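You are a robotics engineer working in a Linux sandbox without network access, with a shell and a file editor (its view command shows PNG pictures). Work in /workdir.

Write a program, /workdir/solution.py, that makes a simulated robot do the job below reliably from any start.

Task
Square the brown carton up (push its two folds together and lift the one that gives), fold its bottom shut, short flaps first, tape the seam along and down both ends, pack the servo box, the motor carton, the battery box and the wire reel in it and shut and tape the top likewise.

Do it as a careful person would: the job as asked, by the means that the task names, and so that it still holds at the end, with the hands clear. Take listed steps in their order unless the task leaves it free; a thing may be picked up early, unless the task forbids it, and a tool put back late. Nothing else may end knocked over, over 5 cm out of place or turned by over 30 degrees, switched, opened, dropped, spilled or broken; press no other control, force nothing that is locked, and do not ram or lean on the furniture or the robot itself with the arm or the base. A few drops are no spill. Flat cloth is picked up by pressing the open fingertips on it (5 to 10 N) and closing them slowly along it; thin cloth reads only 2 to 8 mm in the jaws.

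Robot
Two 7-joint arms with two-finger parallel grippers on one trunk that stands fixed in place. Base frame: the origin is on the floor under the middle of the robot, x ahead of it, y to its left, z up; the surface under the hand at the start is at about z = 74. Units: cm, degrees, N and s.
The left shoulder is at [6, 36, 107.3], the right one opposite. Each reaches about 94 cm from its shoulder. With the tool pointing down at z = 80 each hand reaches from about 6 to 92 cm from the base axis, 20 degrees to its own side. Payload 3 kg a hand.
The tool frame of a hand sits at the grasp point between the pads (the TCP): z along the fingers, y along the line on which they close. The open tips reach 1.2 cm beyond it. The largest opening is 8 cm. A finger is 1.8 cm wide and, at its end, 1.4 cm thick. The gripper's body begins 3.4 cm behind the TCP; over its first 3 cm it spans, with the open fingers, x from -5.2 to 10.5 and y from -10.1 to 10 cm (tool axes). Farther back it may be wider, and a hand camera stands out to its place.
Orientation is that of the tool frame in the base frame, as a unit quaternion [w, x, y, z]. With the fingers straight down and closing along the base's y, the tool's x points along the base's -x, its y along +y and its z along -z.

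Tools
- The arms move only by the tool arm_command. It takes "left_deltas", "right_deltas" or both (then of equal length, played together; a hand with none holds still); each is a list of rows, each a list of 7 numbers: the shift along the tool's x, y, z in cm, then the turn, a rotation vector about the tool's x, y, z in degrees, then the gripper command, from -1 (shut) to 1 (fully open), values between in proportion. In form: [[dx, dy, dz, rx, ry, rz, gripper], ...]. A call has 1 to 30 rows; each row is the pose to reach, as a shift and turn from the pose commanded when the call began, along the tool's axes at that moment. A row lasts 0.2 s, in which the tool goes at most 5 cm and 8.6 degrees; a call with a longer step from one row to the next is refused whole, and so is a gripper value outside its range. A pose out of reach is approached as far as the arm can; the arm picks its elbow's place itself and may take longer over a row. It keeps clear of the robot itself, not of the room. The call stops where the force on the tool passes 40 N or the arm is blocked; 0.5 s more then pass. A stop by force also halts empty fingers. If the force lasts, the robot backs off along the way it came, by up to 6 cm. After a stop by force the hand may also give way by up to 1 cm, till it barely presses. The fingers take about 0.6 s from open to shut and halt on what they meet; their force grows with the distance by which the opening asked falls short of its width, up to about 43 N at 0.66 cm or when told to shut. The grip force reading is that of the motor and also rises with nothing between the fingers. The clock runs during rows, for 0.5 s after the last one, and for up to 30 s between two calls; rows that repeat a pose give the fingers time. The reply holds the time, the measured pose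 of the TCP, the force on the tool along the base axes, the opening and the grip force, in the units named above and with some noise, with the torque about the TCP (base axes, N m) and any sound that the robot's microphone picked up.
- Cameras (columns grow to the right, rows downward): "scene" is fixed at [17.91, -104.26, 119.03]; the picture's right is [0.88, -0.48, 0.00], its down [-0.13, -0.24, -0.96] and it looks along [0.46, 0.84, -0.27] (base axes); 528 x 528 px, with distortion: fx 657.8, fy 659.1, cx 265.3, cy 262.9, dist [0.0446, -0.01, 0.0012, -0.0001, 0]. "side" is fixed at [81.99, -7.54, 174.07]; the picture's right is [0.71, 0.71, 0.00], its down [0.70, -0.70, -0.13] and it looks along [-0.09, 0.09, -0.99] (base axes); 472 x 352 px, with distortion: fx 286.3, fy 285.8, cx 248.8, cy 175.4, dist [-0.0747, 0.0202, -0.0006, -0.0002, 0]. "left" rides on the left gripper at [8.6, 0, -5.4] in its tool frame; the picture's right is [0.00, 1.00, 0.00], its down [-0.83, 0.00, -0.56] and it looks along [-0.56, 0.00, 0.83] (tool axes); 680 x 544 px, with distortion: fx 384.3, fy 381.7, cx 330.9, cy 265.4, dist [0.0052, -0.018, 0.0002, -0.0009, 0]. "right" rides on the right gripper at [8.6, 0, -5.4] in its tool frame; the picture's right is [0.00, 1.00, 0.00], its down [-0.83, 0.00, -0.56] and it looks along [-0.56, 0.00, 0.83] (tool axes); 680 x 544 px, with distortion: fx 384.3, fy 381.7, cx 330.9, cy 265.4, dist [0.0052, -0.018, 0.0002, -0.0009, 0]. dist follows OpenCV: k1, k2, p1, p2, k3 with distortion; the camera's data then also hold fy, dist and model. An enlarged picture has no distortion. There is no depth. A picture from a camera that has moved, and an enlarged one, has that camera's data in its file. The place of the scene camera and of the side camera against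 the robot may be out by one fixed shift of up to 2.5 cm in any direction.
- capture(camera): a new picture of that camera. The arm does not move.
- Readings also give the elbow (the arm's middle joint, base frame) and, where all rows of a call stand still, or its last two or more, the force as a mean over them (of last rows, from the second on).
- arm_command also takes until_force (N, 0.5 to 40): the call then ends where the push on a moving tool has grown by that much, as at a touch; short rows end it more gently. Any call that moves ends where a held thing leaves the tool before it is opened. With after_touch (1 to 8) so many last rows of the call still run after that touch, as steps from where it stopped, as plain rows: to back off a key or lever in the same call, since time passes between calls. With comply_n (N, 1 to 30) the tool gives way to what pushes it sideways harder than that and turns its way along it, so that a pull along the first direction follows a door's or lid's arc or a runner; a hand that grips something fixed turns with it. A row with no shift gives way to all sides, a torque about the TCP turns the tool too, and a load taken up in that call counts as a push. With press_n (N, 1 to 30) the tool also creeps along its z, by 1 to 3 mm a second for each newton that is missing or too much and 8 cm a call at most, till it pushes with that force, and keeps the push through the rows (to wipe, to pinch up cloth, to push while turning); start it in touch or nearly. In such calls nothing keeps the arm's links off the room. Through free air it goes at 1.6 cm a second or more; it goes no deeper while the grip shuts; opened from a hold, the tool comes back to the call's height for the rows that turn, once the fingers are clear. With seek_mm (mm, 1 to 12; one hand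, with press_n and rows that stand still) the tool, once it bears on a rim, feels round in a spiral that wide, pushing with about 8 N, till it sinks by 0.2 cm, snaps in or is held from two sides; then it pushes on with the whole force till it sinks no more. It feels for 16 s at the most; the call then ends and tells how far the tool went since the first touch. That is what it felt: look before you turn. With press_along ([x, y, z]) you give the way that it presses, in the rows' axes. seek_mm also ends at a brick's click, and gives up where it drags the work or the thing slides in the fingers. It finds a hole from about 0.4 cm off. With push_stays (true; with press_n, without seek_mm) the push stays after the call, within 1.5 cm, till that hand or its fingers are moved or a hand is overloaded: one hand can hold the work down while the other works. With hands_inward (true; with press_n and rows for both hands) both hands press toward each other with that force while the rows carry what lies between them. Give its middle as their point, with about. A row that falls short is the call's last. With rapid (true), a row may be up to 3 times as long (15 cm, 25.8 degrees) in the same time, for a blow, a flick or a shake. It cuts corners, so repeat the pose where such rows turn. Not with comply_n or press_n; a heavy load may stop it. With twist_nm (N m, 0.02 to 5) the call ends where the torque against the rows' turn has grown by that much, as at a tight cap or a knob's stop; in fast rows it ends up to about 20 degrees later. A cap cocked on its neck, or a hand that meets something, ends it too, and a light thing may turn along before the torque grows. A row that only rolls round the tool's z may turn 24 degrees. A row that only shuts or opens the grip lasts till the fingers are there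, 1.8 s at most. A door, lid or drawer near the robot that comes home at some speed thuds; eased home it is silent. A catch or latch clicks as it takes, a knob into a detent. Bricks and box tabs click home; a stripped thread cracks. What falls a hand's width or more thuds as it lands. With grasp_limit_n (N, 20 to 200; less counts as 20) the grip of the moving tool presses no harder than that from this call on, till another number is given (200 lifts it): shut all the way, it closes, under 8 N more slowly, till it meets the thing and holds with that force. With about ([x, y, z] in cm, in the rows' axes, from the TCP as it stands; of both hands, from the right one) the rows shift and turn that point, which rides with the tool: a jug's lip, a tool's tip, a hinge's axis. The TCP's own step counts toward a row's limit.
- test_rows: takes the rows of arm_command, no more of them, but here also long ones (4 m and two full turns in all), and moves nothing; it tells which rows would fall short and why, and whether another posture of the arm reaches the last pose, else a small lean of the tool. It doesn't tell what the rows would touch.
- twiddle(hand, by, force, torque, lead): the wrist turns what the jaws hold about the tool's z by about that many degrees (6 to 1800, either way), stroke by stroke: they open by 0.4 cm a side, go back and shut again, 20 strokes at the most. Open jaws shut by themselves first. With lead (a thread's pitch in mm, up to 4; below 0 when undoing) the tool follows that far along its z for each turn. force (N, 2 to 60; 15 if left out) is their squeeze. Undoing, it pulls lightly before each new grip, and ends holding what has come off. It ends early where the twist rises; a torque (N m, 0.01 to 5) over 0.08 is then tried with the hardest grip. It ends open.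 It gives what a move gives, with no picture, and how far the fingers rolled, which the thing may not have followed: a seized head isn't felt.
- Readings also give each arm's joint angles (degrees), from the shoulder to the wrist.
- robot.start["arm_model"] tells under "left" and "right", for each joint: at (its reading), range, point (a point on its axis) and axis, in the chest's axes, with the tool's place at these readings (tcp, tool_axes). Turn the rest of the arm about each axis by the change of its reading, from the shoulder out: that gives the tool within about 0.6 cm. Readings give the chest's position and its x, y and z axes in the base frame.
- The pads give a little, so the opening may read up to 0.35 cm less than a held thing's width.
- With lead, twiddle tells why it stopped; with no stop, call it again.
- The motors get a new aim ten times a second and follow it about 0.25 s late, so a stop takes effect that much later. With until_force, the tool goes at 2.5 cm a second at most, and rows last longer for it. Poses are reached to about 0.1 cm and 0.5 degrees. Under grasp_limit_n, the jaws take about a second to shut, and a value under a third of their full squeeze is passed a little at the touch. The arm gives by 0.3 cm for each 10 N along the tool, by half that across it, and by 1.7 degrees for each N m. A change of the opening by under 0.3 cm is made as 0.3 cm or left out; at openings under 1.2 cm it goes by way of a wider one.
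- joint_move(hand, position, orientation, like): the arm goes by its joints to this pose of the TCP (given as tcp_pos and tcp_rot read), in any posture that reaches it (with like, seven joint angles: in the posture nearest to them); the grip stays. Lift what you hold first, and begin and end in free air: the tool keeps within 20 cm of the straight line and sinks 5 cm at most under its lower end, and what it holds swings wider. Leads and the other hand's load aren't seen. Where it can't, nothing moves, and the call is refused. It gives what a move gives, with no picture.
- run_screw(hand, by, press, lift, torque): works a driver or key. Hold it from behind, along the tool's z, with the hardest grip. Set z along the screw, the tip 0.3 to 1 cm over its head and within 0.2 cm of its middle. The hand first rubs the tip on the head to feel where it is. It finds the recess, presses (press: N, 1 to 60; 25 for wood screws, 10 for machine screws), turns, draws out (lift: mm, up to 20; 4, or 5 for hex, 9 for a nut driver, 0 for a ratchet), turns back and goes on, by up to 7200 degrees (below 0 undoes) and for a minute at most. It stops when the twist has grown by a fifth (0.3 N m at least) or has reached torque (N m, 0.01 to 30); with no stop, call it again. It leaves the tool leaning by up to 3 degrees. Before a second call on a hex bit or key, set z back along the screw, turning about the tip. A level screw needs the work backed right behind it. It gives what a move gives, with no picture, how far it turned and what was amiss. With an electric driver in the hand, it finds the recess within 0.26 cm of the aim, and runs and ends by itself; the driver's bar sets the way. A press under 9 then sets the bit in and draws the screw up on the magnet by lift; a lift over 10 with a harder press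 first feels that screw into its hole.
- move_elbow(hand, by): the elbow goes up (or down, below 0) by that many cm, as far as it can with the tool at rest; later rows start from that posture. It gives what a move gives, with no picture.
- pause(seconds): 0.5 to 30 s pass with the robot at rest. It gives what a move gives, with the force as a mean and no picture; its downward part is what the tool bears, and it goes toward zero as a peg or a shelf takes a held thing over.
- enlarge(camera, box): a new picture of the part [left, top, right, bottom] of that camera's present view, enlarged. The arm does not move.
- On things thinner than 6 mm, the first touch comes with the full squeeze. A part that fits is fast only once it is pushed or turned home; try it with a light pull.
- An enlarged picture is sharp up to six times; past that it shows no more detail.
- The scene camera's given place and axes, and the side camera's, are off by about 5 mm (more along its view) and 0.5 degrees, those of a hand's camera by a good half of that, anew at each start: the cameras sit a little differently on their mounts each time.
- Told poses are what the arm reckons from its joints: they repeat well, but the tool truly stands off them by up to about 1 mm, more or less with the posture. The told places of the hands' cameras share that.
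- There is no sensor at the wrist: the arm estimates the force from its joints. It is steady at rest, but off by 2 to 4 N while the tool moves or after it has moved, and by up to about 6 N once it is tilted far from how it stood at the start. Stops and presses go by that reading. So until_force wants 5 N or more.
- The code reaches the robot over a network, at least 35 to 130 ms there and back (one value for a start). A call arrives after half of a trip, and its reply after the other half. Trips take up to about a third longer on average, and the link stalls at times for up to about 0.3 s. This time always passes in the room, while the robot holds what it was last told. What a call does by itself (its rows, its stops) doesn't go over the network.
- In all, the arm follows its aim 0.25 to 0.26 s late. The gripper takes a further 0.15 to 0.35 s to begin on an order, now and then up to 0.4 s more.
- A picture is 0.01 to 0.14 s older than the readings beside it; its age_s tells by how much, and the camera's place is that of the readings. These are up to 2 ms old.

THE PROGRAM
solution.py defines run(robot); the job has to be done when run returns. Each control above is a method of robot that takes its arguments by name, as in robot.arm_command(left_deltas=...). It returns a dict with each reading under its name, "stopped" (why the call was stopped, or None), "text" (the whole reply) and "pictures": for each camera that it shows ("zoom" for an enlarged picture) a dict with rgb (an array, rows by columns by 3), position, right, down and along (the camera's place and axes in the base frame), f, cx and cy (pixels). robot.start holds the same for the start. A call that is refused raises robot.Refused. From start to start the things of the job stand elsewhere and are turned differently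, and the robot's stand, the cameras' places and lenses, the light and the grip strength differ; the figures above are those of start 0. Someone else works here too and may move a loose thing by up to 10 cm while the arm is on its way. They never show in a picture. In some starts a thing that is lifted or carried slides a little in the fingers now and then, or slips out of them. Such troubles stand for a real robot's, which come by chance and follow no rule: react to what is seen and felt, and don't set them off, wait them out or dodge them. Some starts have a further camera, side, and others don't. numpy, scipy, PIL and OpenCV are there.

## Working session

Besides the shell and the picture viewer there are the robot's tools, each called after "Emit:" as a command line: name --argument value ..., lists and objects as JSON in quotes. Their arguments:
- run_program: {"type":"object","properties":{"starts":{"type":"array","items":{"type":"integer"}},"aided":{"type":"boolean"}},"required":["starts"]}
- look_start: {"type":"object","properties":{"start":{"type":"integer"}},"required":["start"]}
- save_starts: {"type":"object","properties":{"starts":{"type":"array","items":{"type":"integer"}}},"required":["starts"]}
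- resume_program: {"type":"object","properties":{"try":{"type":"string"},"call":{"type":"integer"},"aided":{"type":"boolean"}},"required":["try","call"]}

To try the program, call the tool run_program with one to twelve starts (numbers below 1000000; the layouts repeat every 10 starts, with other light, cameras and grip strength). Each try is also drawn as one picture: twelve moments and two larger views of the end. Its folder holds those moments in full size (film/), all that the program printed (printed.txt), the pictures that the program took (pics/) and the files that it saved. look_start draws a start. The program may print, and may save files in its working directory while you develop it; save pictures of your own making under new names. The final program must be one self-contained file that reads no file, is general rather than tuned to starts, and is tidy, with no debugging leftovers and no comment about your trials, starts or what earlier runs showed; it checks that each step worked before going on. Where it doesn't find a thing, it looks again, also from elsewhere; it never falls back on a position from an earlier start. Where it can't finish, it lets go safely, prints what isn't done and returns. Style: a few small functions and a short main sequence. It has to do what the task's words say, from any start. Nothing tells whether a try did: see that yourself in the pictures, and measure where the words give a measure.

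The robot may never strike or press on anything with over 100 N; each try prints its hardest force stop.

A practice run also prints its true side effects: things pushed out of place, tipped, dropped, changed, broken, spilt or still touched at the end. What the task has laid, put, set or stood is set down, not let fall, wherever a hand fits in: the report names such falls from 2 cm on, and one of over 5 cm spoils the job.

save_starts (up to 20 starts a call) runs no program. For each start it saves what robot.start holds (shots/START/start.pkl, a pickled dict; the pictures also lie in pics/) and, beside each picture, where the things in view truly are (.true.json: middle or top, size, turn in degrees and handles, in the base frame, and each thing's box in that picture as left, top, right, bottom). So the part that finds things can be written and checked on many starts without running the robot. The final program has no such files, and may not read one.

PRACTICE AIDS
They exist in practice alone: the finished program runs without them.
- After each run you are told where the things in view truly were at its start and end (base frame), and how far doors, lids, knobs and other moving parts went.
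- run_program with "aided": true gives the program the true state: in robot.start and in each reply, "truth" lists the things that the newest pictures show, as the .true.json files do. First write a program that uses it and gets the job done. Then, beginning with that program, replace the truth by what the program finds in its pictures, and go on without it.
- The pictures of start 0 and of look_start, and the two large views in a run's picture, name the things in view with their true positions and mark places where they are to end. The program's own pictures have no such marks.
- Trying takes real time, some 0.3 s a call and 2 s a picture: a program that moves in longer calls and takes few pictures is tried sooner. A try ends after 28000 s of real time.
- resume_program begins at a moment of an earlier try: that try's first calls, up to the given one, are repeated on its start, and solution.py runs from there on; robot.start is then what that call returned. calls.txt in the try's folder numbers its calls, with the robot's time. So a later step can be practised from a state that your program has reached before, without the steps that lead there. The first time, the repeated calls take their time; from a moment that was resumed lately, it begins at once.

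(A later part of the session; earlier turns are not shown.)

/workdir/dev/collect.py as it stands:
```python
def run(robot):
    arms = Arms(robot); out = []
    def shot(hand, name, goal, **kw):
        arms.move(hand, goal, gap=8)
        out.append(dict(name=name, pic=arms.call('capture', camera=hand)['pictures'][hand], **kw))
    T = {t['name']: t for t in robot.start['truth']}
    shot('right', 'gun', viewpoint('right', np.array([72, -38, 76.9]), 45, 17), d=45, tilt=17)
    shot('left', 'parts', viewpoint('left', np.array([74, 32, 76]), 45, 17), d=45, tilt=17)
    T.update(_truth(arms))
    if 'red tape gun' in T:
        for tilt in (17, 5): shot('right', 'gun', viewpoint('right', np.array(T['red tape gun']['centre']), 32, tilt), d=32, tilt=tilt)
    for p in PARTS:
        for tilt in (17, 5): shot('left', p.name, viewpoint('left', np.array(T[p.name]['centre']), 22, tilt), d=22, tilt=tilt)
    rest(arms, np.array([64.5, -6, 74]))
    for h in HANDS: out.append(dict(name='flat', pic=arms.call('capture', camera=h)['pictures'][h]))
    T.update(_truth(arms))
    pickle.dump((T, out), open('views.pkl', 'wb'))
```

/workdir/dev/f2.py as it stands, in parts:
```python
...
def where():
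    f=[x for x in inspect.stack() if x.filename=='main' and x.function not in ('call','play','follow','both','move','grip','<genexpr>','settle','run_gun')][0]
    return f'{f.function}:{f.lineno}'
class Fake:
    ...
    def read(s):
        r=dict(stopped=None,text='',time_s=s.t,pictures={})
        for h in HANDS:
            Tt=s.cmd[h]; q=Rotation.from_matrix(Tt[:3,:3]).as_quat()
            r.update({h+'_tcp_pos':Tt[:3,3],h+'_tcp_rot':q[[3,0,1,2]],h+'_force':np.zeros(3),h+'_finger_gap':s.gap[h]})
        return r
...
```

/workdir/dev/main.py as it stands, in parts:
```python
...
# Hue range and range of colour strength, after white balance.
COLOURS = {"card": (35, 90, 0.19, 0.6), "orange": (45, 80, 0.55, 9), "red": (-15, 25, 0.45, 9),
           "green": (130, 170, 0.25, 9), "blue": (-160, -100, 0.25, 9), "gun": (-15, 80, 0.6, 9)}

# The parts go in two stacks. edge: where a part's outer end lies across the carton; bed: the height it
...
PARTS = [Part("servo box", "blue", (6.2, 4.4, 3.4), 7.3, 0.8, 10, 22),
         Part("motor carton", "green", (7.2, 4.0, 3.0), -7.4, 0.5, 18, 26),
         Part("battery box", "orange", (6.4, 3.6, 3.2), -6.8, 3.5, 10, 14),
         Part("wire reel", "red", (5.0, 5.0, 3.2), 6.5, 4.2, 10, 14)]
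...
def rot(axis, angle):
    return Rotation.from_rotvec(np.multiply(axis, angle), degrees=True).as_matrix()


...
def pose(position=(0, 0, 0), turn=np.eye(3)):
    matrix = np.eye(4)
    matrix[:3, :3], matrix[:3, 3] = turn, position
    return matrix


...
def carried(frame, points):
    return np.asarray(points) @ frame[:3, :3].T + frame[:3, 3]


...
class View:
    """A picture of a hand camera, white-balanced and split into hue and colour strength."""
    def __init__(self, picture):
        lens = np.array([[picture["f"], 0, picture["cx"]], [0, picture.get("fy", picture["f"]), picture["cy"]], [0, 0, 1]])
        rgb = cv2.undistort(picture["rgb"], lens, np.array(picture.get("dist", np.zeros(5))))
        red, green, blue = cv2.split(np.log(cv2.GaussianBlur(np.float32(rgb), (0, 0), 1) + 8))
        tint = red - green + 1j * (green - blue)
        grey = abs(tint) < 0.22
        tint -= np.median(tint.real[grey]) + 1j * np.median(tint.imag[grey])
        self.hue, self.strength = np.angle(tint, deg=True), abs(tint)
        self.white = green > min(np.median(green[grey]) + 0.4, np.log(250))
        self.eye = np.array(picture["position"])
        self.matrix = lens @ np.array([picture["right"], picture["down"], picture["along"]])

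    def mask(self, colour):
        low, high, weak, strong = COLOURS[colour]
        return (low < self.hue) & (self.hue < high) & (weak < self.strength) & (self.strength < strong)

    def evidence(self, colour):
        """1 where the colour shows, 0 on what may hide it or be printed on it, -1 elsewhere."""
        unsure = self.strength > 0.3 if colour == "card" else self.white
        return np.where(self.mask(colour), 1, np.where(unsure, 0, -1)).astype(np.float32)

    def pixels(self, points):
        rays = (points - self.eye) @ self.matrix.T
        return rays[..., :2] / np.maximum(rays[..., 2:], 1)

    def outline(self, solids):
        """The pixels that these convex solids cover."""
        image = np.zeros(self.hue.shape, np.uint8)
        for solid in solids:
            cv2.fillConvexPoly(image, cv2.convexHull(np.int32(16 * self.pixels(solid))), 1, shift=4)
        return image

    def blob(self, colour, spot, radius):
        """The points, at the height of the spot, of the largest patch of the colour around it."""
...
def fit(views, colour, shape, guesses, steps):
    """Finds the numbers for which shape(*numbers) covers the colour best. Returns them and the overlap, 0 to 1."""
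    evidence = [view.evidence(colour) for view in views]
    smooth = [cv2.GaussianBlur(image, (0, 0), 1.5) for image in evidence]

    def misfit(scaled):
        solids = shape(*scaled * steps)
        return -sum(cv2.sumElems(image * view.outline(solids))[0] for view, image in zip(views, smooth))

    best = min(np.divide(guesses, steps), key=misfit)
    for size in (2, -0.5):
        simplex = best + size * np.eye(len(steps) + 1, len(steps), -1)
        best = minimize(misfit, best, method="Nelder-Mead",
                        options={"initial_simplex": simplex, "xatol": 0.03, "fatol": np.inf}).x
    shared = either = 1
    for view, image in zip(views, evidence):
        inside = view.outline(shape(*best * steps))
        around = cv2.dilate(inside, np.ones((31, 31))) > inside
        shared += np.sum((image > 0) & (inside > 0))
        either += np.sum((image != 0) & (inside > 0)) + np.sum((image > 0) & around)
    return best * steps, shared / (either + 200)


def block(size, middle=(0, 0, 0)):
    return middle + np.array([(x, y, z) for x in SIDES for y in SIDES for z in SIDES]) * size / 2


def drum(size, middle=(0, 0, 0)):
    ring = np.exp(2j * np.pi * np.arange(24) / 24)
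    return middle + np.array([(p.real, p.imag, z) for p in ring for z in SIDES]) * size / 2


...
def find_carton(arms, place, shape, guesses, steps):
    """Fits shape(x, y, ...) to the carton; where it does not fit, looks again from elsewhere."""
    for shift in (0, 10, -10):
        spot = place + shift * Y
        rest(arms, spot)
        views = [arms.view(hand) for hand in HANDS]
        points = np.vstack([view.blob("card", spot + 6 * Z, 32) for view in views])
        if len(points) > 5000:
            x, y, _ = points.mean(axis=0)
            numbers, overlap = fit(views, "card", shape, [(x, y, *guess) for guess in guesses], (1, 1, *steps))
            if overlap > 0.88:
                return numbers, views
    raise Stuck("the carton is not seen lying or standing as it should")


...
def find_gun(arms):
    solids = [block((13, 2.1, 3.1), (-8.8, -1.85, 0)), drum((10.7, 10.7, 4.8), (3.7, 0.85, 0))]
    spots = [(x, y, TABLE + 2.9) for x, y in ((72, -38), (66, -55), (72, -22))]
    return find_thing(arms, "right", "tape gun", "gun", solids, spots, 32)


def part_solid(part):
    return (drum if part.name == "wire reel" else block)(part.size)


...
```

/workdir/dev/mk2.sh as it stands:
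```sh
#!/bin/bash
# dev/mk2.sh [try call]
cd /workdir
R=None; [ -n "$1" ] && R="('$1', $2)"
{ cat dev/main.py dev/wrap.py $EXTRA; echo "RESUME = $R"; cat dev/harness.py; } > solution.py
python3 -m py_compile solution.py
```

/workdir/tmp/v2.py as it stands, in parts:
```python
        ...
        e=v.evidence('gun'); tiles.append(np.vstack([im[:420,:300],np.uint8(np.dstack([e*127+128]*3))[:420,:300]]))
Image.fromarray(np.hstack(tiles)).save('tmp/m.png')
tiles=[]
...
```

```bash
cd /workdir
cat > tmp/v3.py <<'E'
import sys,pickle,glob
import numpy as np
src=open('dev/main.py').read()
for a in sys.argv[2:]:
    o,n=a.split('=>'); assert o in src,o; src=src.replace(o,n)
exec(src)
np.set_printoptions(precision=2,suppress=True,linewidth=200)
def und(picture):
    lens = np.array([[picture["f"], 0, picture["cx"]], [0, picture.get("fy", picture["f"]), picture["cy"]], [0, 0, 1]])
    return cv2.undistort(picture["rgb"], lens, np.array(picture.get("dist", np.zeros(5))))
def draw(pic,v,colour,solids,mid,r=110):
    im=und(pic)
    for m, c in ((np.uint8(v.mask(colour)), (0, 255, 255)), (v.outline(solids), (255, 0, 255))):
        cv2.drawContours(im, cv2.findContours(m, cv2.RETR_LIST, cv2.CHAIN_APPROX_NONE)[0], -1, c, 1)
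    u,w=v.pixels(np.array(mid)).astype(int); im=cv2.copyMakeBorder(im,300,300,300,300,0)
    return im[w+300-r*2//3:w+300+r*2//3,u+300-r:u+300+r]
D={s:pickle.load(open(f'runs/038_start{s}/views.pkl','rb')) for s in range(20,30)}
what=sys.argv[1]; rows=[]
for s,(T,out) in D.items():
    row=[];txt=[]
    for o in out:
        if what=='gun' and o['name']=='gun' and 'red tape gun' in T:
            t=T['red tape gun']; colour='red'; solids=GUN; r=200
        elif what=='parts' and o['name'] in [p.name for p in PARTS]:
            t=T[o['name']]; p=[p for p in PARTS if p.name==o['name']][0]; colour=p.colour; solids=[part_solid(p)]; r=100
        else: continue
        v=View(o['pic']); spot=np.array(t['centre'])
        shape=lambda x,y,a:[carried(pose((x,y,spot[2]),rot(Z,a)),q) for q in solids]
        pts=v.blob(colour,spot,o['d']/2); x,y,_=pts.mean(0)
        n,ov=fit([v],colour,shape,[(x,y,a) for a in range(-180,180,15)],(.5,.5,5))
        m=360 if what=='gun' else 180
        e=rot(Z,t['yaw']).T[:2,:2]@(n[:2]-spot[:2])
        txt.append(f"{e[0]:5.2f} {e[1]:5.2f} {0 if o['name']=='wire reel' else (n[2]-t['yaw']+m/2)%m-m/2:4.1f} {ov:.2f}")
        row.append(draw(o['pic'],v,colour,shape(*n),spot,r))
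    print(s,' |'.join(txt))
    if row: rows.append(np.hstack(row))
if what=='gun': rows=[r[:,400:] for r in rows]; rows=[np.hstack(rows[i:i+2]) for i in range(0,len(rows)-1,2)]
cv2.imwrite('tmp/m.png',np.vstack(rows)[...,::-1])
E
python3 tmp/v3.py parts
```

```text
20 -0.03  0.65 -14.9 0.51 | 0.03  0.72 -23.7 0.37 |-0.05  0.40 -6.8 0.59 |-0.10  0.04 -1.0 0.69 | 0.09  0.45 -3.2 0.49 |-0.34  0.02 -35.6 0.19 | 0.07  0.15  0.0 0.71 |-0.01  0.12  0.0 0.78
21 -0.10 -0.10 -0.7 0.63 |-0.12 -0.17 -0.7 0.83 |-0.26  0.12 -0.4 0.68 |-0.30 -0.09 -0.7 0.82 |-0.00 -0.16 -0.8 0.58 | 0.10 -0.16  0.5 0.50 | 0.11 -0.15  0.0 0.70 | 0.11 -0.14  0.0 0.77
22 -0.00  0.81  7.3 0.53 | 0.02  0.05  0.4 0.60 |-0.02  0.65 -10.7 0.56 |-0.07  0.22 -1.0 0.61 |-0.02  0.34 11.0 0.51 |-0.37 -0.08  0.5 0.49 |-0.09 -0.01  0.0 0.73 |-0.19 -0.07  0.0 0.75
23  0.17  1.23  1.4 0.52 | 0.23  0.67 -26.5 0.34 |-0.22  0.12 -4.2 0.54 |-0.24 -0.18 -0.8 0.57 | 0.18  0.81  1.2 0.46 | 0.04 -0.09 -29.8 0.21 | 0.24 -0.06  0.0 0.65 | 0.19 -0.07  0.0 0.70
24  0.11  1.11 -8.3 0.53 |-0.06  0.81 -23.0 0.44 | 0.02  0.53 -8.6 0.54 |-0.11  0.15 -1.3 0.55 | 0.14  0.97  4.0 0.47 |-0.27  0.01 -22.3 0.30 | 0.07  0.19  0.0 0.70 | 0.07  0.15  0.0 0.72
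25  0.29  0.63 -0.2 0.54 | 0.30 -0.07 -0.3 0.57 |-0.18 -0.05 -3.7 0.67 |-0.19  0.04  3.0 0.64 | 0.34  0.55  6.1 0.50 | 0.10 -0.13  1.5 0.45 | 0.11 -0.10  0.0 0.69 | 0.17 -0.09  0.0 0.72
26  0.04  0.09  0.9 0.65 | 0.08 -0.14  0.1 0.78 | 0.05  0.26  7.8 0.57 | 0.04 -0.17  0.5 0.79 | 0.09  0.09  2.8 0.54 | 0.12 -0.19 -0.5 0.49 | 0.23 -0.06  0.0 0.69 | 0.20 -0.15  0.0 0.75
27 -0.14  0.33  0.5 0.59 |-0.09  0.29  0.1 0.70 | 0.19  0.99 -2.1 0.56 | 0.16  0.51 -2.8 0.66 |-0.16  0.31  0.9 0.53 |-0.35  0.06  1.8 0.43 |-0.35  0.24  0.0 0.68 |-0.40  0.14  0.0 0.74
28  0.35  0.78 -10.2 0.55 | 0.31  0.01 -0.0 0.63 | 0.15  0.28 -11.8 0.57 | 0.06 -0.24 -0.5 0.65 | 0.36  0.53 -2.6 0.53 | 0.24  0.32 -6.7 0.41 | 0.30  0.30  0.0 0.72 | 0.30  0.19  0.0 0.76
29  0.34  1.21 -0.6 0.52 | 0.33  0.48 -32.0 0.42 |-0.07  0.05 -4.7 0.54 |-0.00 -0.26 -0.3 0.59 | 0.28  0.27 -2.4 0.47 | 0.00 -0.00 -18.3 0.32 | 0.21  0.12  0.0 0.65 | 0.20  0.06  0.0 0.68
```

View /workdir/tmp/m.png

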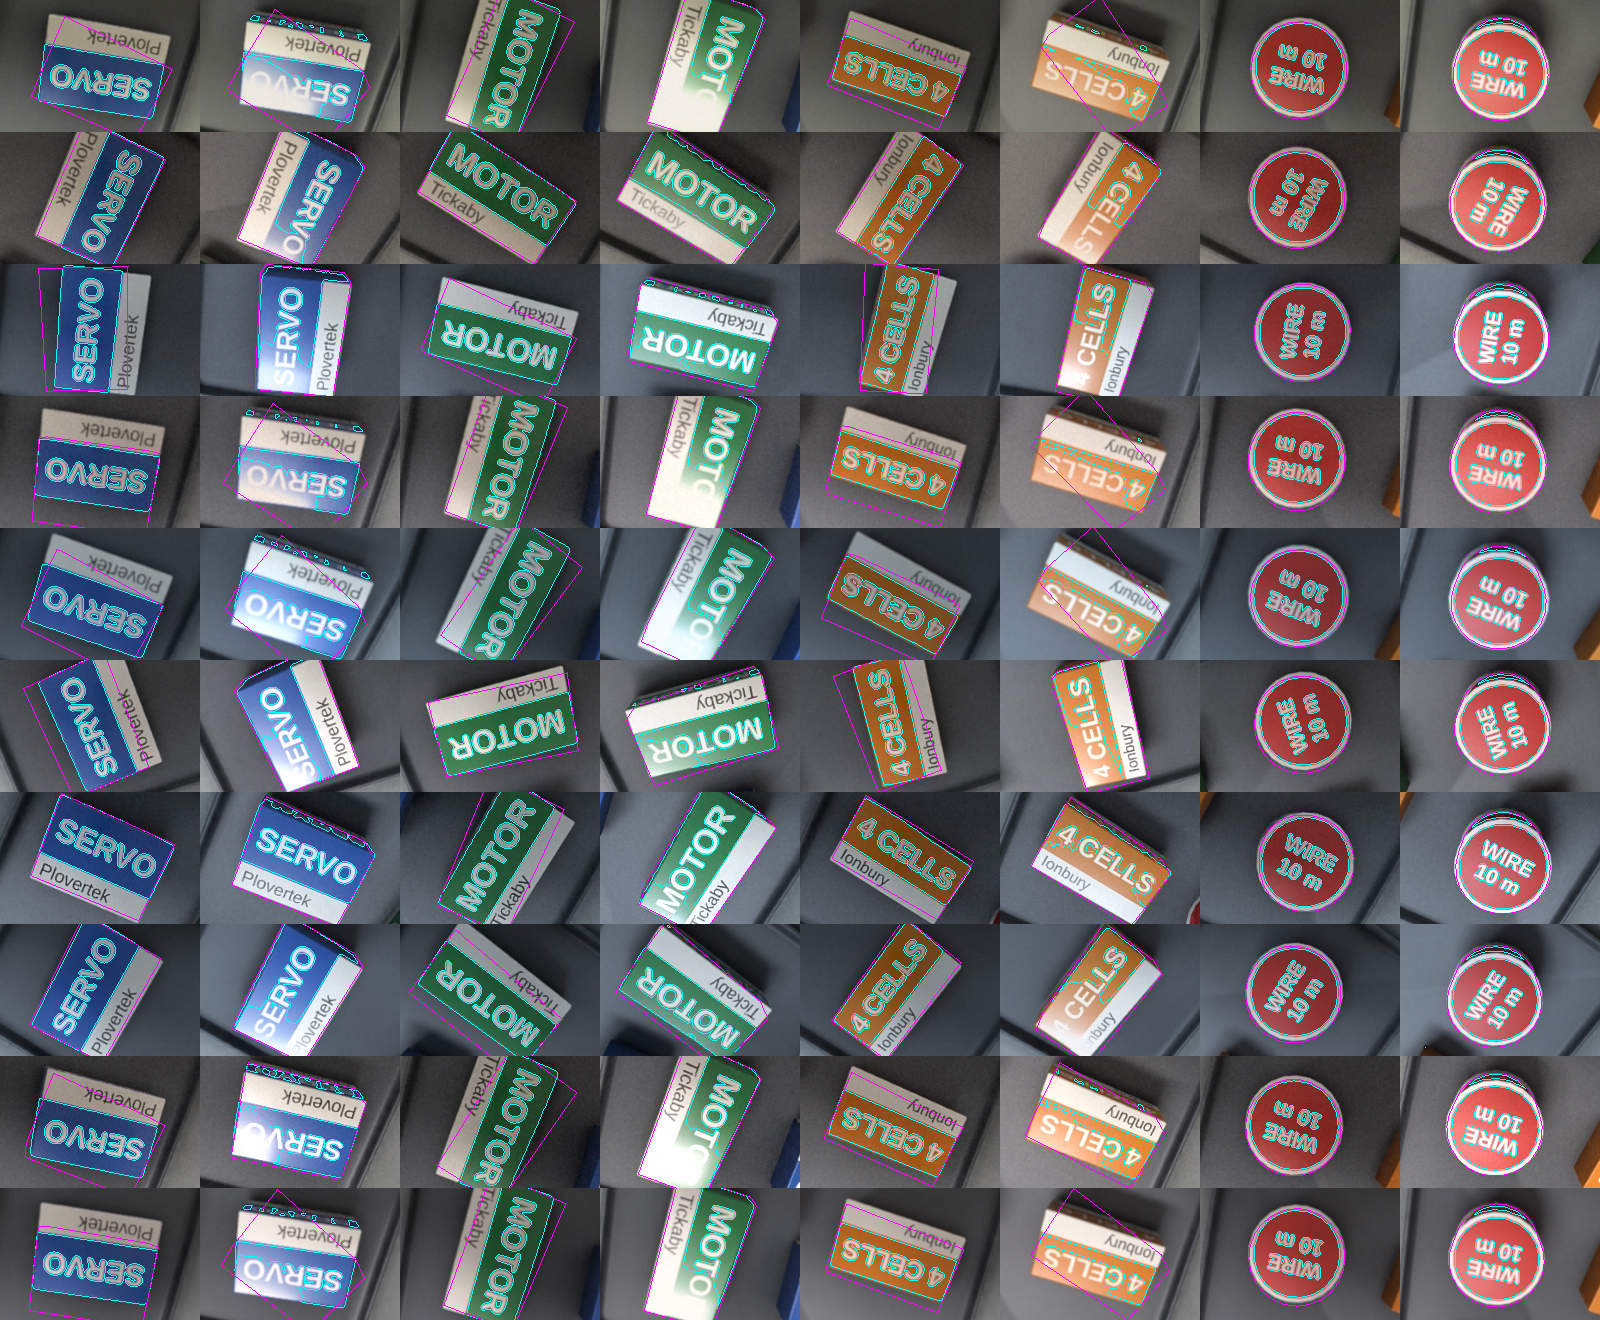

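```bash
cd /workdir && python3 - <<'E'
p='dev/main.py'; s=open(p).read()
def rep(a,b,n=1):
    global s
    assert s.count(a)>=1,a
    s=s.replace(a,b)
rep('''        self.hue, self.strength = np.angle(tint, deg=True), abs(tint)
        self.white = green > min(np.median(green[grey]) + 0.4, np.log(250))
''','''        self.hue, self.strength, self.brightness = np.angle(tint, deg=True), abs(tint), green
''')
rep('''    def evidence(self, colour):
        """1 where the colour shows, 0 on what may hide it or be printed on it, -1 elsewhere."""
        unsure = self.strength > 0.3 if colour == "card" else self.white
        return np.where(self.mask(colour), 1, np.where(unsure, 0, -1)).astype(np.float32)
''','''    def evidence(self, colour, solids):
        """1 where a thing of that colour shows near the solids, -1 on the grey behind it, 0 on other colours."""
        shown, coloured = self.mask(colour), self.strength > 0.3
        behind = self.brightness[(cv2.dilate(self.outline(solids), np.ones((51, 51))) > 0) & ~coloured]
        if colour in LABELLED and behind.size:
            shown |= ~coloured & (self.brightness > np.percentile(behind, 40) + 0.38)
        return np.where(shown, 1, np.where(coloured, 0, -1)).astype(np.float32)
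''')
rep('view.evidence(colour) for','view.evidence(colour, shape(*guesses[0])) for')
rep('''COLOURS = {"card": (35, 90, 0.19, 0.6), "orange": (45, 80, 0.55, 9), "red": (-15, 25, 0.45, 9),
           "green": (130, 170, 0.25, 9), "blue": (-160, -100, 0.25, 9), "gun": (-15, 80, 0.6, 9)}
''','''LABELLED = {"orange": (45, 80, 0.3, 9), "red": (-15, 25, 0.3, 9), "green": (130, 170, 0.2, 9), "blue": (-160, -100, 0.2, 9)}
COLOURS = {"card": (35, 90, 0.19, 0.6), "gun": (-15, 25, 0.22, 9), **LABELLED}
''')
rep('''    solids = [block((13, 2.1, 3.1), (-8.8, -1.85, 0)), drum((10.7, 10.7, 4.8), (3.7, 0.85, 0))]
''','''    solids = [block((13, 2.1, 3.1), (-8.8, -1.85, 0)), drum((7.3, 7.3, 0), (3.7, 0.85, 2.45))]
''')
open(p,'w').write(s)
E
sed -i "s/colour='red'; solids=GUN/colour='gun'; solids=[block((13, 2.1, 3.1), (-8.8, -1.85, 0)), drum((7.3, 7.3, 0), (3.7, 0.85, 2.45))]/" tmp/v3.py; python3 tmp/v3.py parts; python3 tmp/v3.py gun
```

```text
20  0.03 -0.02  0.3 0.89 |-0.05  0.08  0.5 0.86 |-0.04 -0.00  0.3 0.80 |-0.02 -0.03 -0.5 0.86 | 0.08 -0.07  0.3 0.92 | 0.06  0.07 -0.5 0.81 | 0.08  0.03  0.0 0.93 |-0.01  0.10  0.0 0.93
21 -0.08 -0.19 -0.5 0.94 |-0.07 -0.20 -0.7 0.95 |-0.25  0.03 -0.7 0.91 |-0.27 -0.13 -0.4 0.92 | 0.01 -0.23 -0.6 0.89 | 0.03 -0.15 -0.7 0.91 | 0.00 -0.20  0.0 0.93 | 0.11 -0.14  0.0 0.93
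22 -0.01  0.03  0.3 0.97 | 0.00  0.01  0.1 0.96 |-0.07  0.04  0.2 0.96 |-0.05  0.20 -0.2 0.88 | 0.02 -0.14  0.4 0.94 |-0.07 -0.08  0.5 0.94 |-0.05 -0.01  0.0 0.97 |-0.19 -0.04  0.0 0.91
23  0.18 -0.11  0.5 0.95 | 0.18 -0.03  1.2 0.86 |-0.21 -0.23  0.1 0.85 |-0.18 -0.24 -0.1 0.90 | 0.20 -0.13  0.6 0.91 | 0.20 -0.03 -1.0 0.76 | 0.26 -0.19  0.0 0.97 | 0.19 -0.12  0.0 0.92
24  0.06  0.15  0.3 0.89 | 0.08  0.21 -0.4 0.88 |-0.05 -0.03 -0.5 0.83 |-0.04  0.05 -0.6 0.89 | 0.16  0.08  0.1 0.94 | 0.08  0.24  0.5 0.85 | 0.13  0.08  0.0 0.89 | 0.05  0.17  0.0 0.92
25  0.28 -0.14 -0.5 0.96 | 0.28 -0.12 -0.1 0.95 |-0.16 -0.24 -0.4 0.96 |-0.15 -0.07  1.3 0.88 | 0.35 -0.10 -0.4 0.96 | 0.32 -0.13  0.3 0.93 | 0.26 -0.20  0.0 0.96 | 0.18 -0.16  0.0 0.91
26  0.06 -0.03  1.3 0.71 | 0.07 -0.15  1.2 0.92 |-0.04 -0.18  1.2 0.77 | 0.05 -0.19  0.5 0.93 | 0.08 -0.14  1.1 0.78 | 0.07 -0.22  0.6 0.91 | 0.17 -0.05  0.0 0.92 | 0.19 -0.15  0.0 0.93
27 -0.17  0.23  0.1 0.95 |-0.13  0.21 -0.5 0.96 | 0.18  0.24 -0.2 0.93 | 0.19  0.38 -2.6 0.87 |-0.21  0.22  0.0 0.97 |-0.23  0.11  0.6 0.90 |-0.24  0.26  0.0 0.96 |-0.38  0.15  0.0 0.92
28  0.39  0.11 -0.2 0.91 | 0.35 -0.04 -0.6 0.89 | 0.15 -0.30 -0.5 0.81 | 0.08 -0.31 -0.9 0.88 | 0.35  0.13 -0.3 0.92 | 0.31  0.19 -0.8 0.85 | 0.30  0.16  0.0 0.93 | 0.31  0.20  0.0 0.94
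29  0.34 -0.01  0.2 0.92 | 0.35  0.12  0.1 0.88 |-0.02 -0.31 -0.0 0.89 | 0.04 -0.35 -0.3 0.94 | 0.25 -0.14  0.2 0.91 | 0.19  0.11  0.1 0.80 | 0.27 -0.02  0.0 0.97 | 0.22  0.06  0.0 0.92
20 -0.06 -0.13  0.1 0.94 |-0.08 -0.07  0.3 0.95 | 2.76  4.49 -91.0 0.89
21  0.08  0.33  0.1 0.95 | 0.08  0.24  0.1 0.95 |-3.93 -0.54 176.6 0.43
22 -0.26 -0.29 -0.4 0.94 |-0.18 -0.19 -0.3 0.96 |-4.16 -1.08 176.4 0.43
23  4.28  4.78 -106.6 0.88 | 3.74  4.84 -99.4 0.91 |-3.71 -0.56 176.7 0.43
24  4.95  4.49 -117.8 0.93 | 2.50  4.29 -81.7 0.95 |-3.87 -0.88 176.5 0.43
25  4.45  4.28 -115.7 0.89 |-0.17 -0.26 -0.1 0.95 |-4.19 -1.03 176.0 0.44
26  0.29  0.08 -0.1 0.95 | 0.15 -0.01  0.2 0.95 | 0.18 -0.08  0.1 0.96
27  0.02 -0.06  0.0 0.93 | 0.03 -0.08  0.0 0.95 |-3.98 -0.83 177.2 0.43
28 -0.15 -0.12  0.0 0.95 |-0.14  0.01  0.3 0.95 |-0.12 -0.26  0.1 0.96
29  0.07  0.04  0.6 0.93 | 0.06  0.00  0.6 0.95 | 0.13 -0.03  0.3 0.95
```

View /workdir/tmp/m.png

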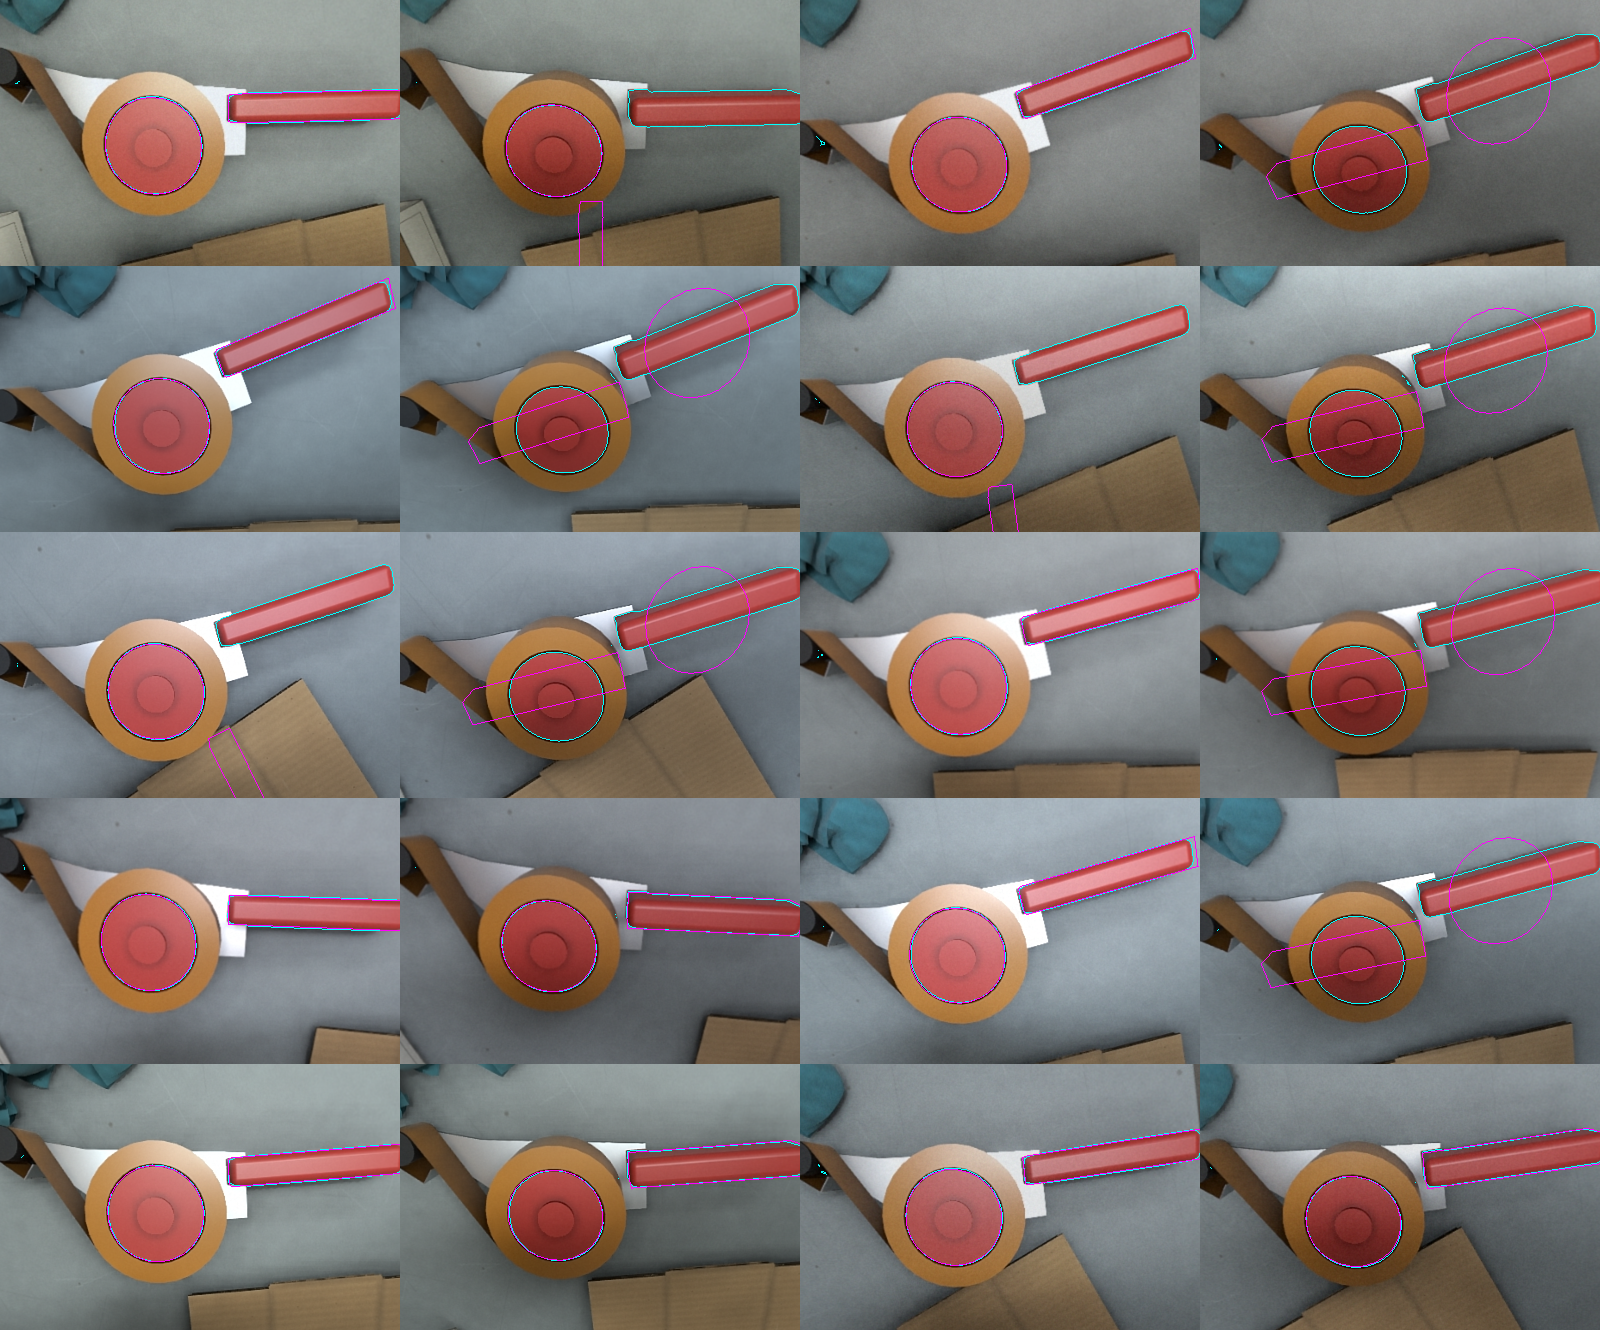

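```bash
cd /workdir && python3 - <<'E'
p='dev/main.py'; s=open(p).read()
def rep(a,b,n=1):
    global s
    assert s.count(a)>=1,a
    s=s.replace(a,b)
rep('''        """1 where a thing of that colour shows near the solids, -1 on the grey behind it, 0 on other colours."""''',
'''        """1 where a thing of that colour shows near the solids, 0 on what may hide the carton, -1 elsewhere."""''')
rep("np.where(coloured, 0, -1)).astype","np.where(coloured & (colour == \"card\"), 0, -1)).astype")
rep('''            x, y, _ = points.mean(axis=0)
            (x, y, turn), overlap = fit([view], colour, shape, [(x, y, a) for a in range(-180, 180, 15)], (0.5, 0.5, 5))
            if height == distance and overlap > 0.5 and''','''            guesses = [(*(points.mean(axis=0) - rot(Z, turn) @ solid.mean(axis=0))[:2], turn)
                       for solid in solids for turn in range(-180, 180, 10)]
            (x, y, turn), overlap = fit([view], colour, shape, guesses, (0.5, 0.5, 5))
            if height == distance and overlap > 0.6 and''')
open(p,'w').write(s)
p='tmp/v3.py'; s=open(p).read()
rep("[(x,y,a) for a in range(-180,180,15)]","[(*(pts.mean(0)-rot(Z,a)@q.mean(0))[:2],a) for q in solids for a in range(-180,180,10)]")
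open(p,'w').write(s)
E
python3 tmp/v3.py gun; dev/mk2.sh
```

```text
20 -0.08 -0.14  0.1 0.94 |-0.10 -0.09  0.2 0.95 |-0.12 -0.06  0.3 0.95
21  0.08  0.33 -0.0 0.95 | 0.07  0.25  0.1 0.95 | 0.13  0.30  0.1 0.95
22 -0.25 -0.26 -0.3 0.93 |-0.19 -0.17 -0.2 0.95 |-0.14 -0.16 -0.2 0.94
23  0.37  0.12 -0.2 0.93 | 0.33  0.19  0.2 0.95 | 0.36  0.16  0.2 0.94
24  0.30  0.04 -0.6 0.94 | 0.18 -0.04 -0.6 0.94 | 0.21 -0.02 -0.6 0.95
25 -0.15 -0.25 -0.2 0.95 |-0.18 -0.26 -0.0 0.94 |-0.12 -0.26  0.0 0.96
26  0.28  0.10  0.1 0.95 | 0.14 -0.00  0.2 0.95 | 0.15 -0.06  0.0 0.96
27  0.02 -0.09 -0.1 0.93 |-0.01 -0.07  0.0 0.95 | 0.02 -0.04  0.1 0.93
28 -0.16 -0.09  0.2 0.95 |-0.16 -0.01  0.2 0.95 |-0.12 -0.24  0.2 0.95
29  0.07  0.04  0.6 0.93 | 0.04 -0.00  0.6 0.95 | 0.12 -0.00  0.6 0.95
```

Emit:
run_program --starts '[7]' --aided true

```text
start 7: the program crashed; ended at 497 s after 310 calls; force stops 1, the hardest at 44 N; side effects: sp carton front top is still touched; sp gun is still touched; sp carton back top is still touched; picture: runs/039_start7/film.png
truly, at the start (base frame, cm): brown carton middle [71.0, 0.5, 74.2], turned -90.0 degrees; servo box middle [66.9, 36.7, 76.1], turned 76.0 degrees; brown carton inside top [66.5, 0.5, 81.8], turned -90.0 degrees; motor carton middle [69.9, 45.0, 75.9], turned 158.0 degrees; battery box middle [77.1, 33.4, 76.0], turned 67.0 degrees; wire reel middle [80.1, 41.9, 76.0], turned 72.0 degrees; brown carton back bottom flap middle [62.1, -14.5, 75.1], turned to 0.0 degrees (shut 90.0, open 0.0); brown carton front bottom flap middle [62.1, 0.5, 74.2], turned to 0.0 degrees (shut 90.0, open 0.0); brown carton left bottom flap middle [62.5, 4.0, 74.8], turned to 0.0 degrees (shut 90.0, open 0.0); brown carton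 right bottom flap middle [62.5, -18.0, 74.4], turned to -0.0 degrees (shut 90.0, open 0.0); brown carton back wall middle [71.0, -14.5, 75.1], turned to 178.0 degrees (shut 90.0, open 0.0); brown carton left wall middle [71.0, 4.0, 74.8], turned to 2.0 degrees (shut 90.0, open 0.0); brown carton right wall middle [71.0, -18.1, 74.4], turned to 2.0 degrees (shut 90.0, open 0.0); spares tray middle [73.5, 39.2, 74.6], turned 72.0 degrees; brown carton back top flap middle [79.9, -14.5, 75.1], turned to 0.0 degrees (shut 90.0, open 0.0); brown carton front top flap middle [79.9, 0.5, 74.2], turned to 0.0 degrees (shut 90.0, open 0.0)
truly, at the end (base frame, cm): brown carton middle [67.6, 2.8, 79.2], turned -17.0 degrees; servo box middle [66.7, -1.0, 76.1], turned 74.0 degrees; brown carton inside top [65.3, -4.5, 74.8], turned -17.0 degrees; motor carton middle [64.6, -8.3, 75.8], turned -105.0 degrees; battery box middle [77.1, 33.4, 76.0], turned 67.0 degrees; wire reel middle [66.6, -1.3, 79.4], turned 51.0 degrees; brown carton front top flap middle [66.6, -0.4, 86.1], turned to 61.3 degrees (shut 90.0, open 0.0); brown carton left top flap middle [58.5, -2.3, 84.0], turned to 88.9 degrees (shut 90.0, open 0.0); red tape gun middle [88.7, -10.7, 100.8], turned 162.0 degrees; brown carton back top flap middle [63.9, -10.8, 87.9], turned to 19.5 degrees (shut 90.0, open 0.0); brown carton left wall middle [54.9, -1.3, 79.2], turned to 88.0 degrees (shut 90.0, open 0.0); brown carton right top flap middle [72.5, -6.9, 84.1], turned to 87.1 degrees (shut 90.0, open 0.0); brown carton back wall middle [63.5, -12.0, 79.2], turned to 92.0 degrees (shut 90.0, open 0.0); brown carton left bottom flap middle [58.5, -2.3, 74.5], turned to 89.8 degrees (shut 90.0, open 0.0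); brown carton front bottom flap middle [66.5, -0.8, 74.2], turned to 90.1 degrees (shut 90.0, open 0.0); brown carton back bottom flap middle [64.6, -8.4, 74.2], turned to 90.0 degrees (shut 90.0, open 0.0)
truly, parts that move: brown carton back bottom flap turns from 90 (shut) to 0 (open) degrees: 0 at the start, -2.3 to 90.3 on the way, 90 at the end; brown carton front bottom flap turns from 90 (shut) to 0 (open) degrees: 0 at the start, -1.5 to 90.3 on the way, 90.1 at the end; brown carton left bottom flap turns from 90 (shut) to 0 (open) degrees: 0 at the start, 0 to 144.1 on the way, 89.8 at the end; brown carton right bottom flap turns from 90 (shut) to 0 (open) degrees: -0 at the start, -0 to 152.2 on the way, 89.8 at the end; brown carton back wall turns from 90 (shut) to 0 (open) degrees: 178 at the start, 45 to 178 on the way, 92 at the end; brown carton left wall turns from 90 (shut) to 0 (open) degrees: 2 at the start, 2 to 135 on the way, 88 at the end; brown carton right wall turns from 90 (shut) to 0 (open) degrees: 2 at the start, 2 to 135 on the way, 88 at the end; brown carton back top flap turns from 90 (shut) to 0 (open) degrees: 0 at the start, -114.1 to 65.1 on the way, 19.5 at the end
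op
  fit53 card [66.38 -3.53 71.12 92.68 83.1  92.2 ] overlap 0.890 (0.3s)
  #299 t475 find_thing:357  r[ 73.  -34.6 114.1] F[ 1 -2  1] g8.0
  fit54 gun [ 72.09 -39.19   0.35] overlap 0.925 (0.1s)
  #301 t476 find_thing:357  r[ 73.2 -34.9 101.1] F[ 1 -1  1] g8.0
  fit55 gun [ 72.07 -39.08   0.41] overlap 0.942 (0.1s)
   ERR tape gun [0.07 0.02 0.  ] yaw 0.4
  #304 t480 tape:618  r[ 68.5 -40.9  81.9] F[2 0 1] g6.01
  #305 t482 tape:619  r[ 68.5 -40.9  76.9] F[0 0 1] g6.01
  #306 t484 tape:620  r[ 68.5 -40.9  76.9] F[-1  0  1] g2.2
  #307 t486 tape:624  r[ 66.4 -41.   90.8] F[ 1  0 -3] g2.2
  #308 t492 tape:625  r[ 87.6 -10.3 104.4] F[4 2 1] g2.2
  #309 t495 lay_tape:599  l[62.1 -2.1 91. ] F[0 0 0] g6.01
  #310 t497 lay_tape:600  l[62.2 -2.5 88.2] F[0 3 6] g6.01 stopped=stopped in row 6 (left hand): the force on the tool passed its limit at 44 N (the readings are from after the stop); the commanded pose is now the measured one
Traceback (most recent call last):
  File "solution.py", line 802, in run
    try: _run(rec)
         ~~~~^^^^^
  File "solution.py", line 702, in run
    if step(arms, place, *details):
       ~~~~^^^^^^^^^^^^^^^^^^^^^^^
  File "solution.py", line 626, in tape
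    lay_tape(arms, frame)
    ~~~~~~~~^^^^^^^^^^^^^
  File "solution.py", line 600, in lay_tape
    arms.move("left", on_seam(-0.5), step=1)
    ~~~~~~~~~^^^^^^^^^^^^^^^^^^^^^^^^^^^^^^^
  File "solution.py", line 179, in move
    return self.follow([hand], [[goal] for goal in way], **options)
           ~~~~~~~~~~~^^^^^^^^^^^^^^^^^^^^^^^^^^^^^^^^^^^^^^^^^^^^^
  File "solution.py", line 154, in follow
    return any(self.play(hands, rows[i:i + 30], options) for i in range(0, len(rows), 30))
  File "solution.py", line 154, in <genexpr>
    return any(self.play(hands, rows[i:i + 30], options) for i in range(0, len(rows), 30))
               ~~~~~~~~~^^^^^^^^^^^^^^^^^^^^^^^^^^^^^^^^
  File "solution.py", line 170, in play
    expect("until_force" in options, reply["stopped"])
    ~~~~~~^^^^^^^^^^^^^^^^^^^^^^^^^^^^^^^^^^^^^^^^^^^^
  File "solution.py", line 51, in expect
    raise Stuck(trouble)
<run_path>.Stuck: stopped in row 6 (left hand): the force on the tool passed its limit at 44 N (the readings are from after the stop); the commanded pose is now the measured one
```

```bash
cd /workdir && grep -n -E '^==|fit|ERR|stopped|heard|TEXT' runs/039_start7/printed.txt | cut -c1-190 | sed -n 18,175p
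```

```text
32:  fit14 red [  80.04   41.96 -167.96] overlap 0.919 (0.1s)
33:   ERR wire reel [ 0.04 -0.07  0.  ] yaw -60.0
34:== bring the carton within reach
38:  fit15 card [71.22 -7.09  0.56 -0.  ] overlap 0.973 (0.2s)
45:  fit16 card [61.68 -6.02 -0.01  0.13] overlap 0.975 (0.2s)
46:== square the carton up
47:  fit17 card [61.67 -6.09 -0.1  -0.01] overlap 0.975 (0.2s)
60:  fit18 card [61.96 -7.51  0.22 78.56] overlap 0.961 (0.2s)
61:   ERR lying [ 0.23 -0.11] yaw 0.2 true corner 79.8 z 81.75
62:== stand it bottom up
63:  fit19 card [61.94 -7.51  0.12 78.56] overlap 0.960 (0.2s)
64:   ERR lying [ 0.22 -0.11] yaw 0.1 true corner 79.8 z 81.75
78:  fit20 card [64.45 -5.95 69.63 82.76  2.99  4.49] overlap 0.965 (0.4s)
79:   ERR standing [ 0.03 -0.18  0.  ] yaw -3.6 true corner 82.8
80:== fold the short bottom flaps
81:  fit21 card [64.47 -5.95 69.63 82.73  3.15  4.59] overlap 0.966 (0.4s)
82:   ERR standing [ 0.04 -0.2   0.  ] yaw -3.6 true corner 82.8
90:  fit22 card [ 64.76  -5.94  69.5   87.85 102.87   3.17] overlap 0.953 (0.3s)
91:   ERR standing [ 0.07 -0.17  0.  ] yaw -0.9 true corner 87.7
92:== fold the long bottom flaps
93:  fit23 card [ 64.75  -5.9   69.27  88.26 102.4    2.33] overlap 0.952 (0.3s)
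94:   ERR standing [ 0.11 -0.15  0.  ] yaw -0.9 true corner 87.7
102:  fit24 card [ 64.75  -5.83  67.04  88.5   96.26 100.72] overlap 0.936 (0.3s)
103:   ERR standing [ 0.07 -0.16  0.  ] yaw -2.0 true corner 87.5
104:== tape the bottom
105:  fit25 card [ 64.78  -5.92  67.23  88.48  95.95 100.79] overlap 0.937 (0.4s)
106:   ERR standing [-0.01 -0.23  0.  ] yaw -1.8 true corner 87.5
108:  fit26 gun [ 72.17 -39.03   0.16] overlap 0.926 (0.1s)
110:  fit27 gun [ 72.11 -38.99   0.22] overlap 0.940 (0.1s)
111:   ERR tape gun [0.11 0.01 0.  ] yaw 0.2
127:  #135 t206 feel_wall:580  r[ 84.5 -14.6 102.6] F[9 0 0] g2.2 heard=rip
128:  #136 t212 lay_tape:603  r[ 80.  -12.6 108.1] F[6 1 6] g2.2 heard=rip, rip, rip
131:  #139 t223 lay_tape:606  r[ 54.7  -1.5 110.4] F[4 2 0] g2.2 heard=rip, rip, rip, rip
137:  #145 t232 feel_wall:580  r[ 40.2   4.8 101.4] F[3 2 1] g2.2 heard=rip
139:  #147 t234 lay_tape:609  r[40.3  4.7 98.9] F[-1  3  3] g2.2 heard=rip
140:  #148 t238 lay_tape:610  r[ 45.6   2.4 103.7] F[ 0  3 -1] g2.2 heard=snap
151:  fit28 card [64.9  -5.89 67.8  88.79 89.21 93.09] overlap 0.942 (0.3s)
152:   ERR standing [-0.05 -0.24  0.  ] yaw -1.5 true corner 87.5
153:== turn the carton over
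154:  fit29 card [64.92 -5.94 67.97 88.23 88.85 90.1 ] overlap 0.942 (0.3s)
155:   ERR standing [-0.08 -0.28  0.  ] yaw -1.6 true corner 87.5
168:  fit30 card [64.84 -6.17 69.02 93.01  3.23  5.66] overlap 0.962 (0.3s)
169:== spread the long top flaps
170:  fit31 card [64.86 -6.18 68.84 92.87  3.03  5.68] overlap 0.962 (0.4s)
179:  fit32 card [ 64.76  -6.12  70.5   92.87   3.04 -66.53] overlap 0.953 (0.4s)
180:== pack the servo box
181:  fit33 card [ 64.78  -6.17  70.49  92.81   2.96 -66.2 ] overlap 0.953 (0.3s)
183:  fit34 blue [  66.97   36.9  -105.77] overlap 0.862 (0.1s)
185:  fit35 blue [  66.86   36.81 -104.38] overlap 0.913 (0.1s)
186:   ERR servo box [-0.09 -0.06  0.  ] yaw -0.4
191:  fit36 blue [ -0.71   2.29 -11.38] overlap 0.645 (0.1s)
194:  #209 t343 pack:683  l[65.9 -2.7 78.1] F[0 0 2] g4.37 stopped=stopped in row 2 (left hand): the force on the tool changed by as much as was asked; the commanded pose now lies on the row
200:  fit37 card [ 64.77  -6.16  70.5   92.19   3.2  -66.26] overlap 0.928 (0.3s)
201:== pack the motor carton
202:  fit38 card [ 64.78  -6.16  70.55  92.24   3.25 -66.53] overlap 0.928 (0.3s)
204:  fit39 green [ 70.04  45.09 -22.68] overlap 0.854 (0.1s)
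206:  fit40 green [ 69.89  45.03 -23.05] overlap 0.828 (0.1s)
207:   ERR motor carton [-0.02  0.02  0.  ] yaw -1.0
212:  fit41 green [ -0.51   1.95 -22.76] overlap 0.647 (0.1s)
215:  #233 t380 pack:683  l[63.7 -9.5 77.6] F[-1  1  1] g3.91 stopped=stopped in row 2 (left hand): the force on the tool changed by as much as was asked; the commanded pose now lies on the 
221:  fit42 card [ 64.76  -6.18  70.67  92.51   3.09 -66.24] overlap 0.916 (0.4s)
222:== pack the battery box
223:  fit43 card [ 64.76  -6.18  70.71  92.34   2.85 -66.28] overlap 0.916 (0.4s)
224:== pack the wire reel
225:  fit44 card [ 64.77  -6.18  70.66  92.46   3.12 -66.34] overlap 0.915 (0.3s)
227:  fit45 red [  80.14   41.99 -168.13] overlap 0.864 (0.1s)
229:  fit46 red [  80.03   41.94 -160.73] overlap 0.912 (0.1s)
230:   ERR wire reel [ 0.05 -0.06  0.  ] yaw -52.7
235:  fit47 red [-1.13  2.53 -7.97] overlap 0.813 (0.0s)
244:  fit48 card [ 64.72  -6.16  70.36  93.37   2.64 -65.98] overlap 0.920 (0.3s)
245:== fold the short top flaps
246:  fit49 card [ 64.77  -6.18  70.77  92.5    3.18 -65.9 ] overlap 0.920 (0.3s)
254:  fit50 card [ 65.19  -6.39  70.44  92.03 102.39 -66.59] overlap 0.915 (0.3s)
255:== fold the long top flaps
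256:  fit51 card [ 65.16  -6.43  69.93  93.07  97.48 -66.1 ] overlap 0.917 (0.3s)
265:  fit52 card [66.34 -3.46 71.46 92.94 93.07 90.32] overlap 0.891 (0.3s)
266:== tape the top
267:  fit53 card [66.38 -3.53 71.12 92.68 83.1  92.2 ] overlap 0.890 (0.3s)
269:  fit54 gun [ 72.09 -39.19   0.35] overlap 0.925 (0.1s)
271:  fit55 gun [ 72.07 -39.08   0.41] overlap 0.942 (0.1s)
272:   ERR tape gun [0.07 0.02 0.  ] yaw 0.4
279:  #310 t497 lay_tape:600  l[62.2 -2.5 88.2] F[0 3 6] g6.01 stopped=stopped in row 6 (left hand): the force on the tool passed its limit at 44 N (the readings are from after the stop); th
306:    expect("until_force" in options, reply["stopped"])
310:<run_path>.Stuck: stopped in row 6 (left hand): the force on the tool passed its limit at 44 N (the readings are from after the stop); the commanded pose is now the measured one
```

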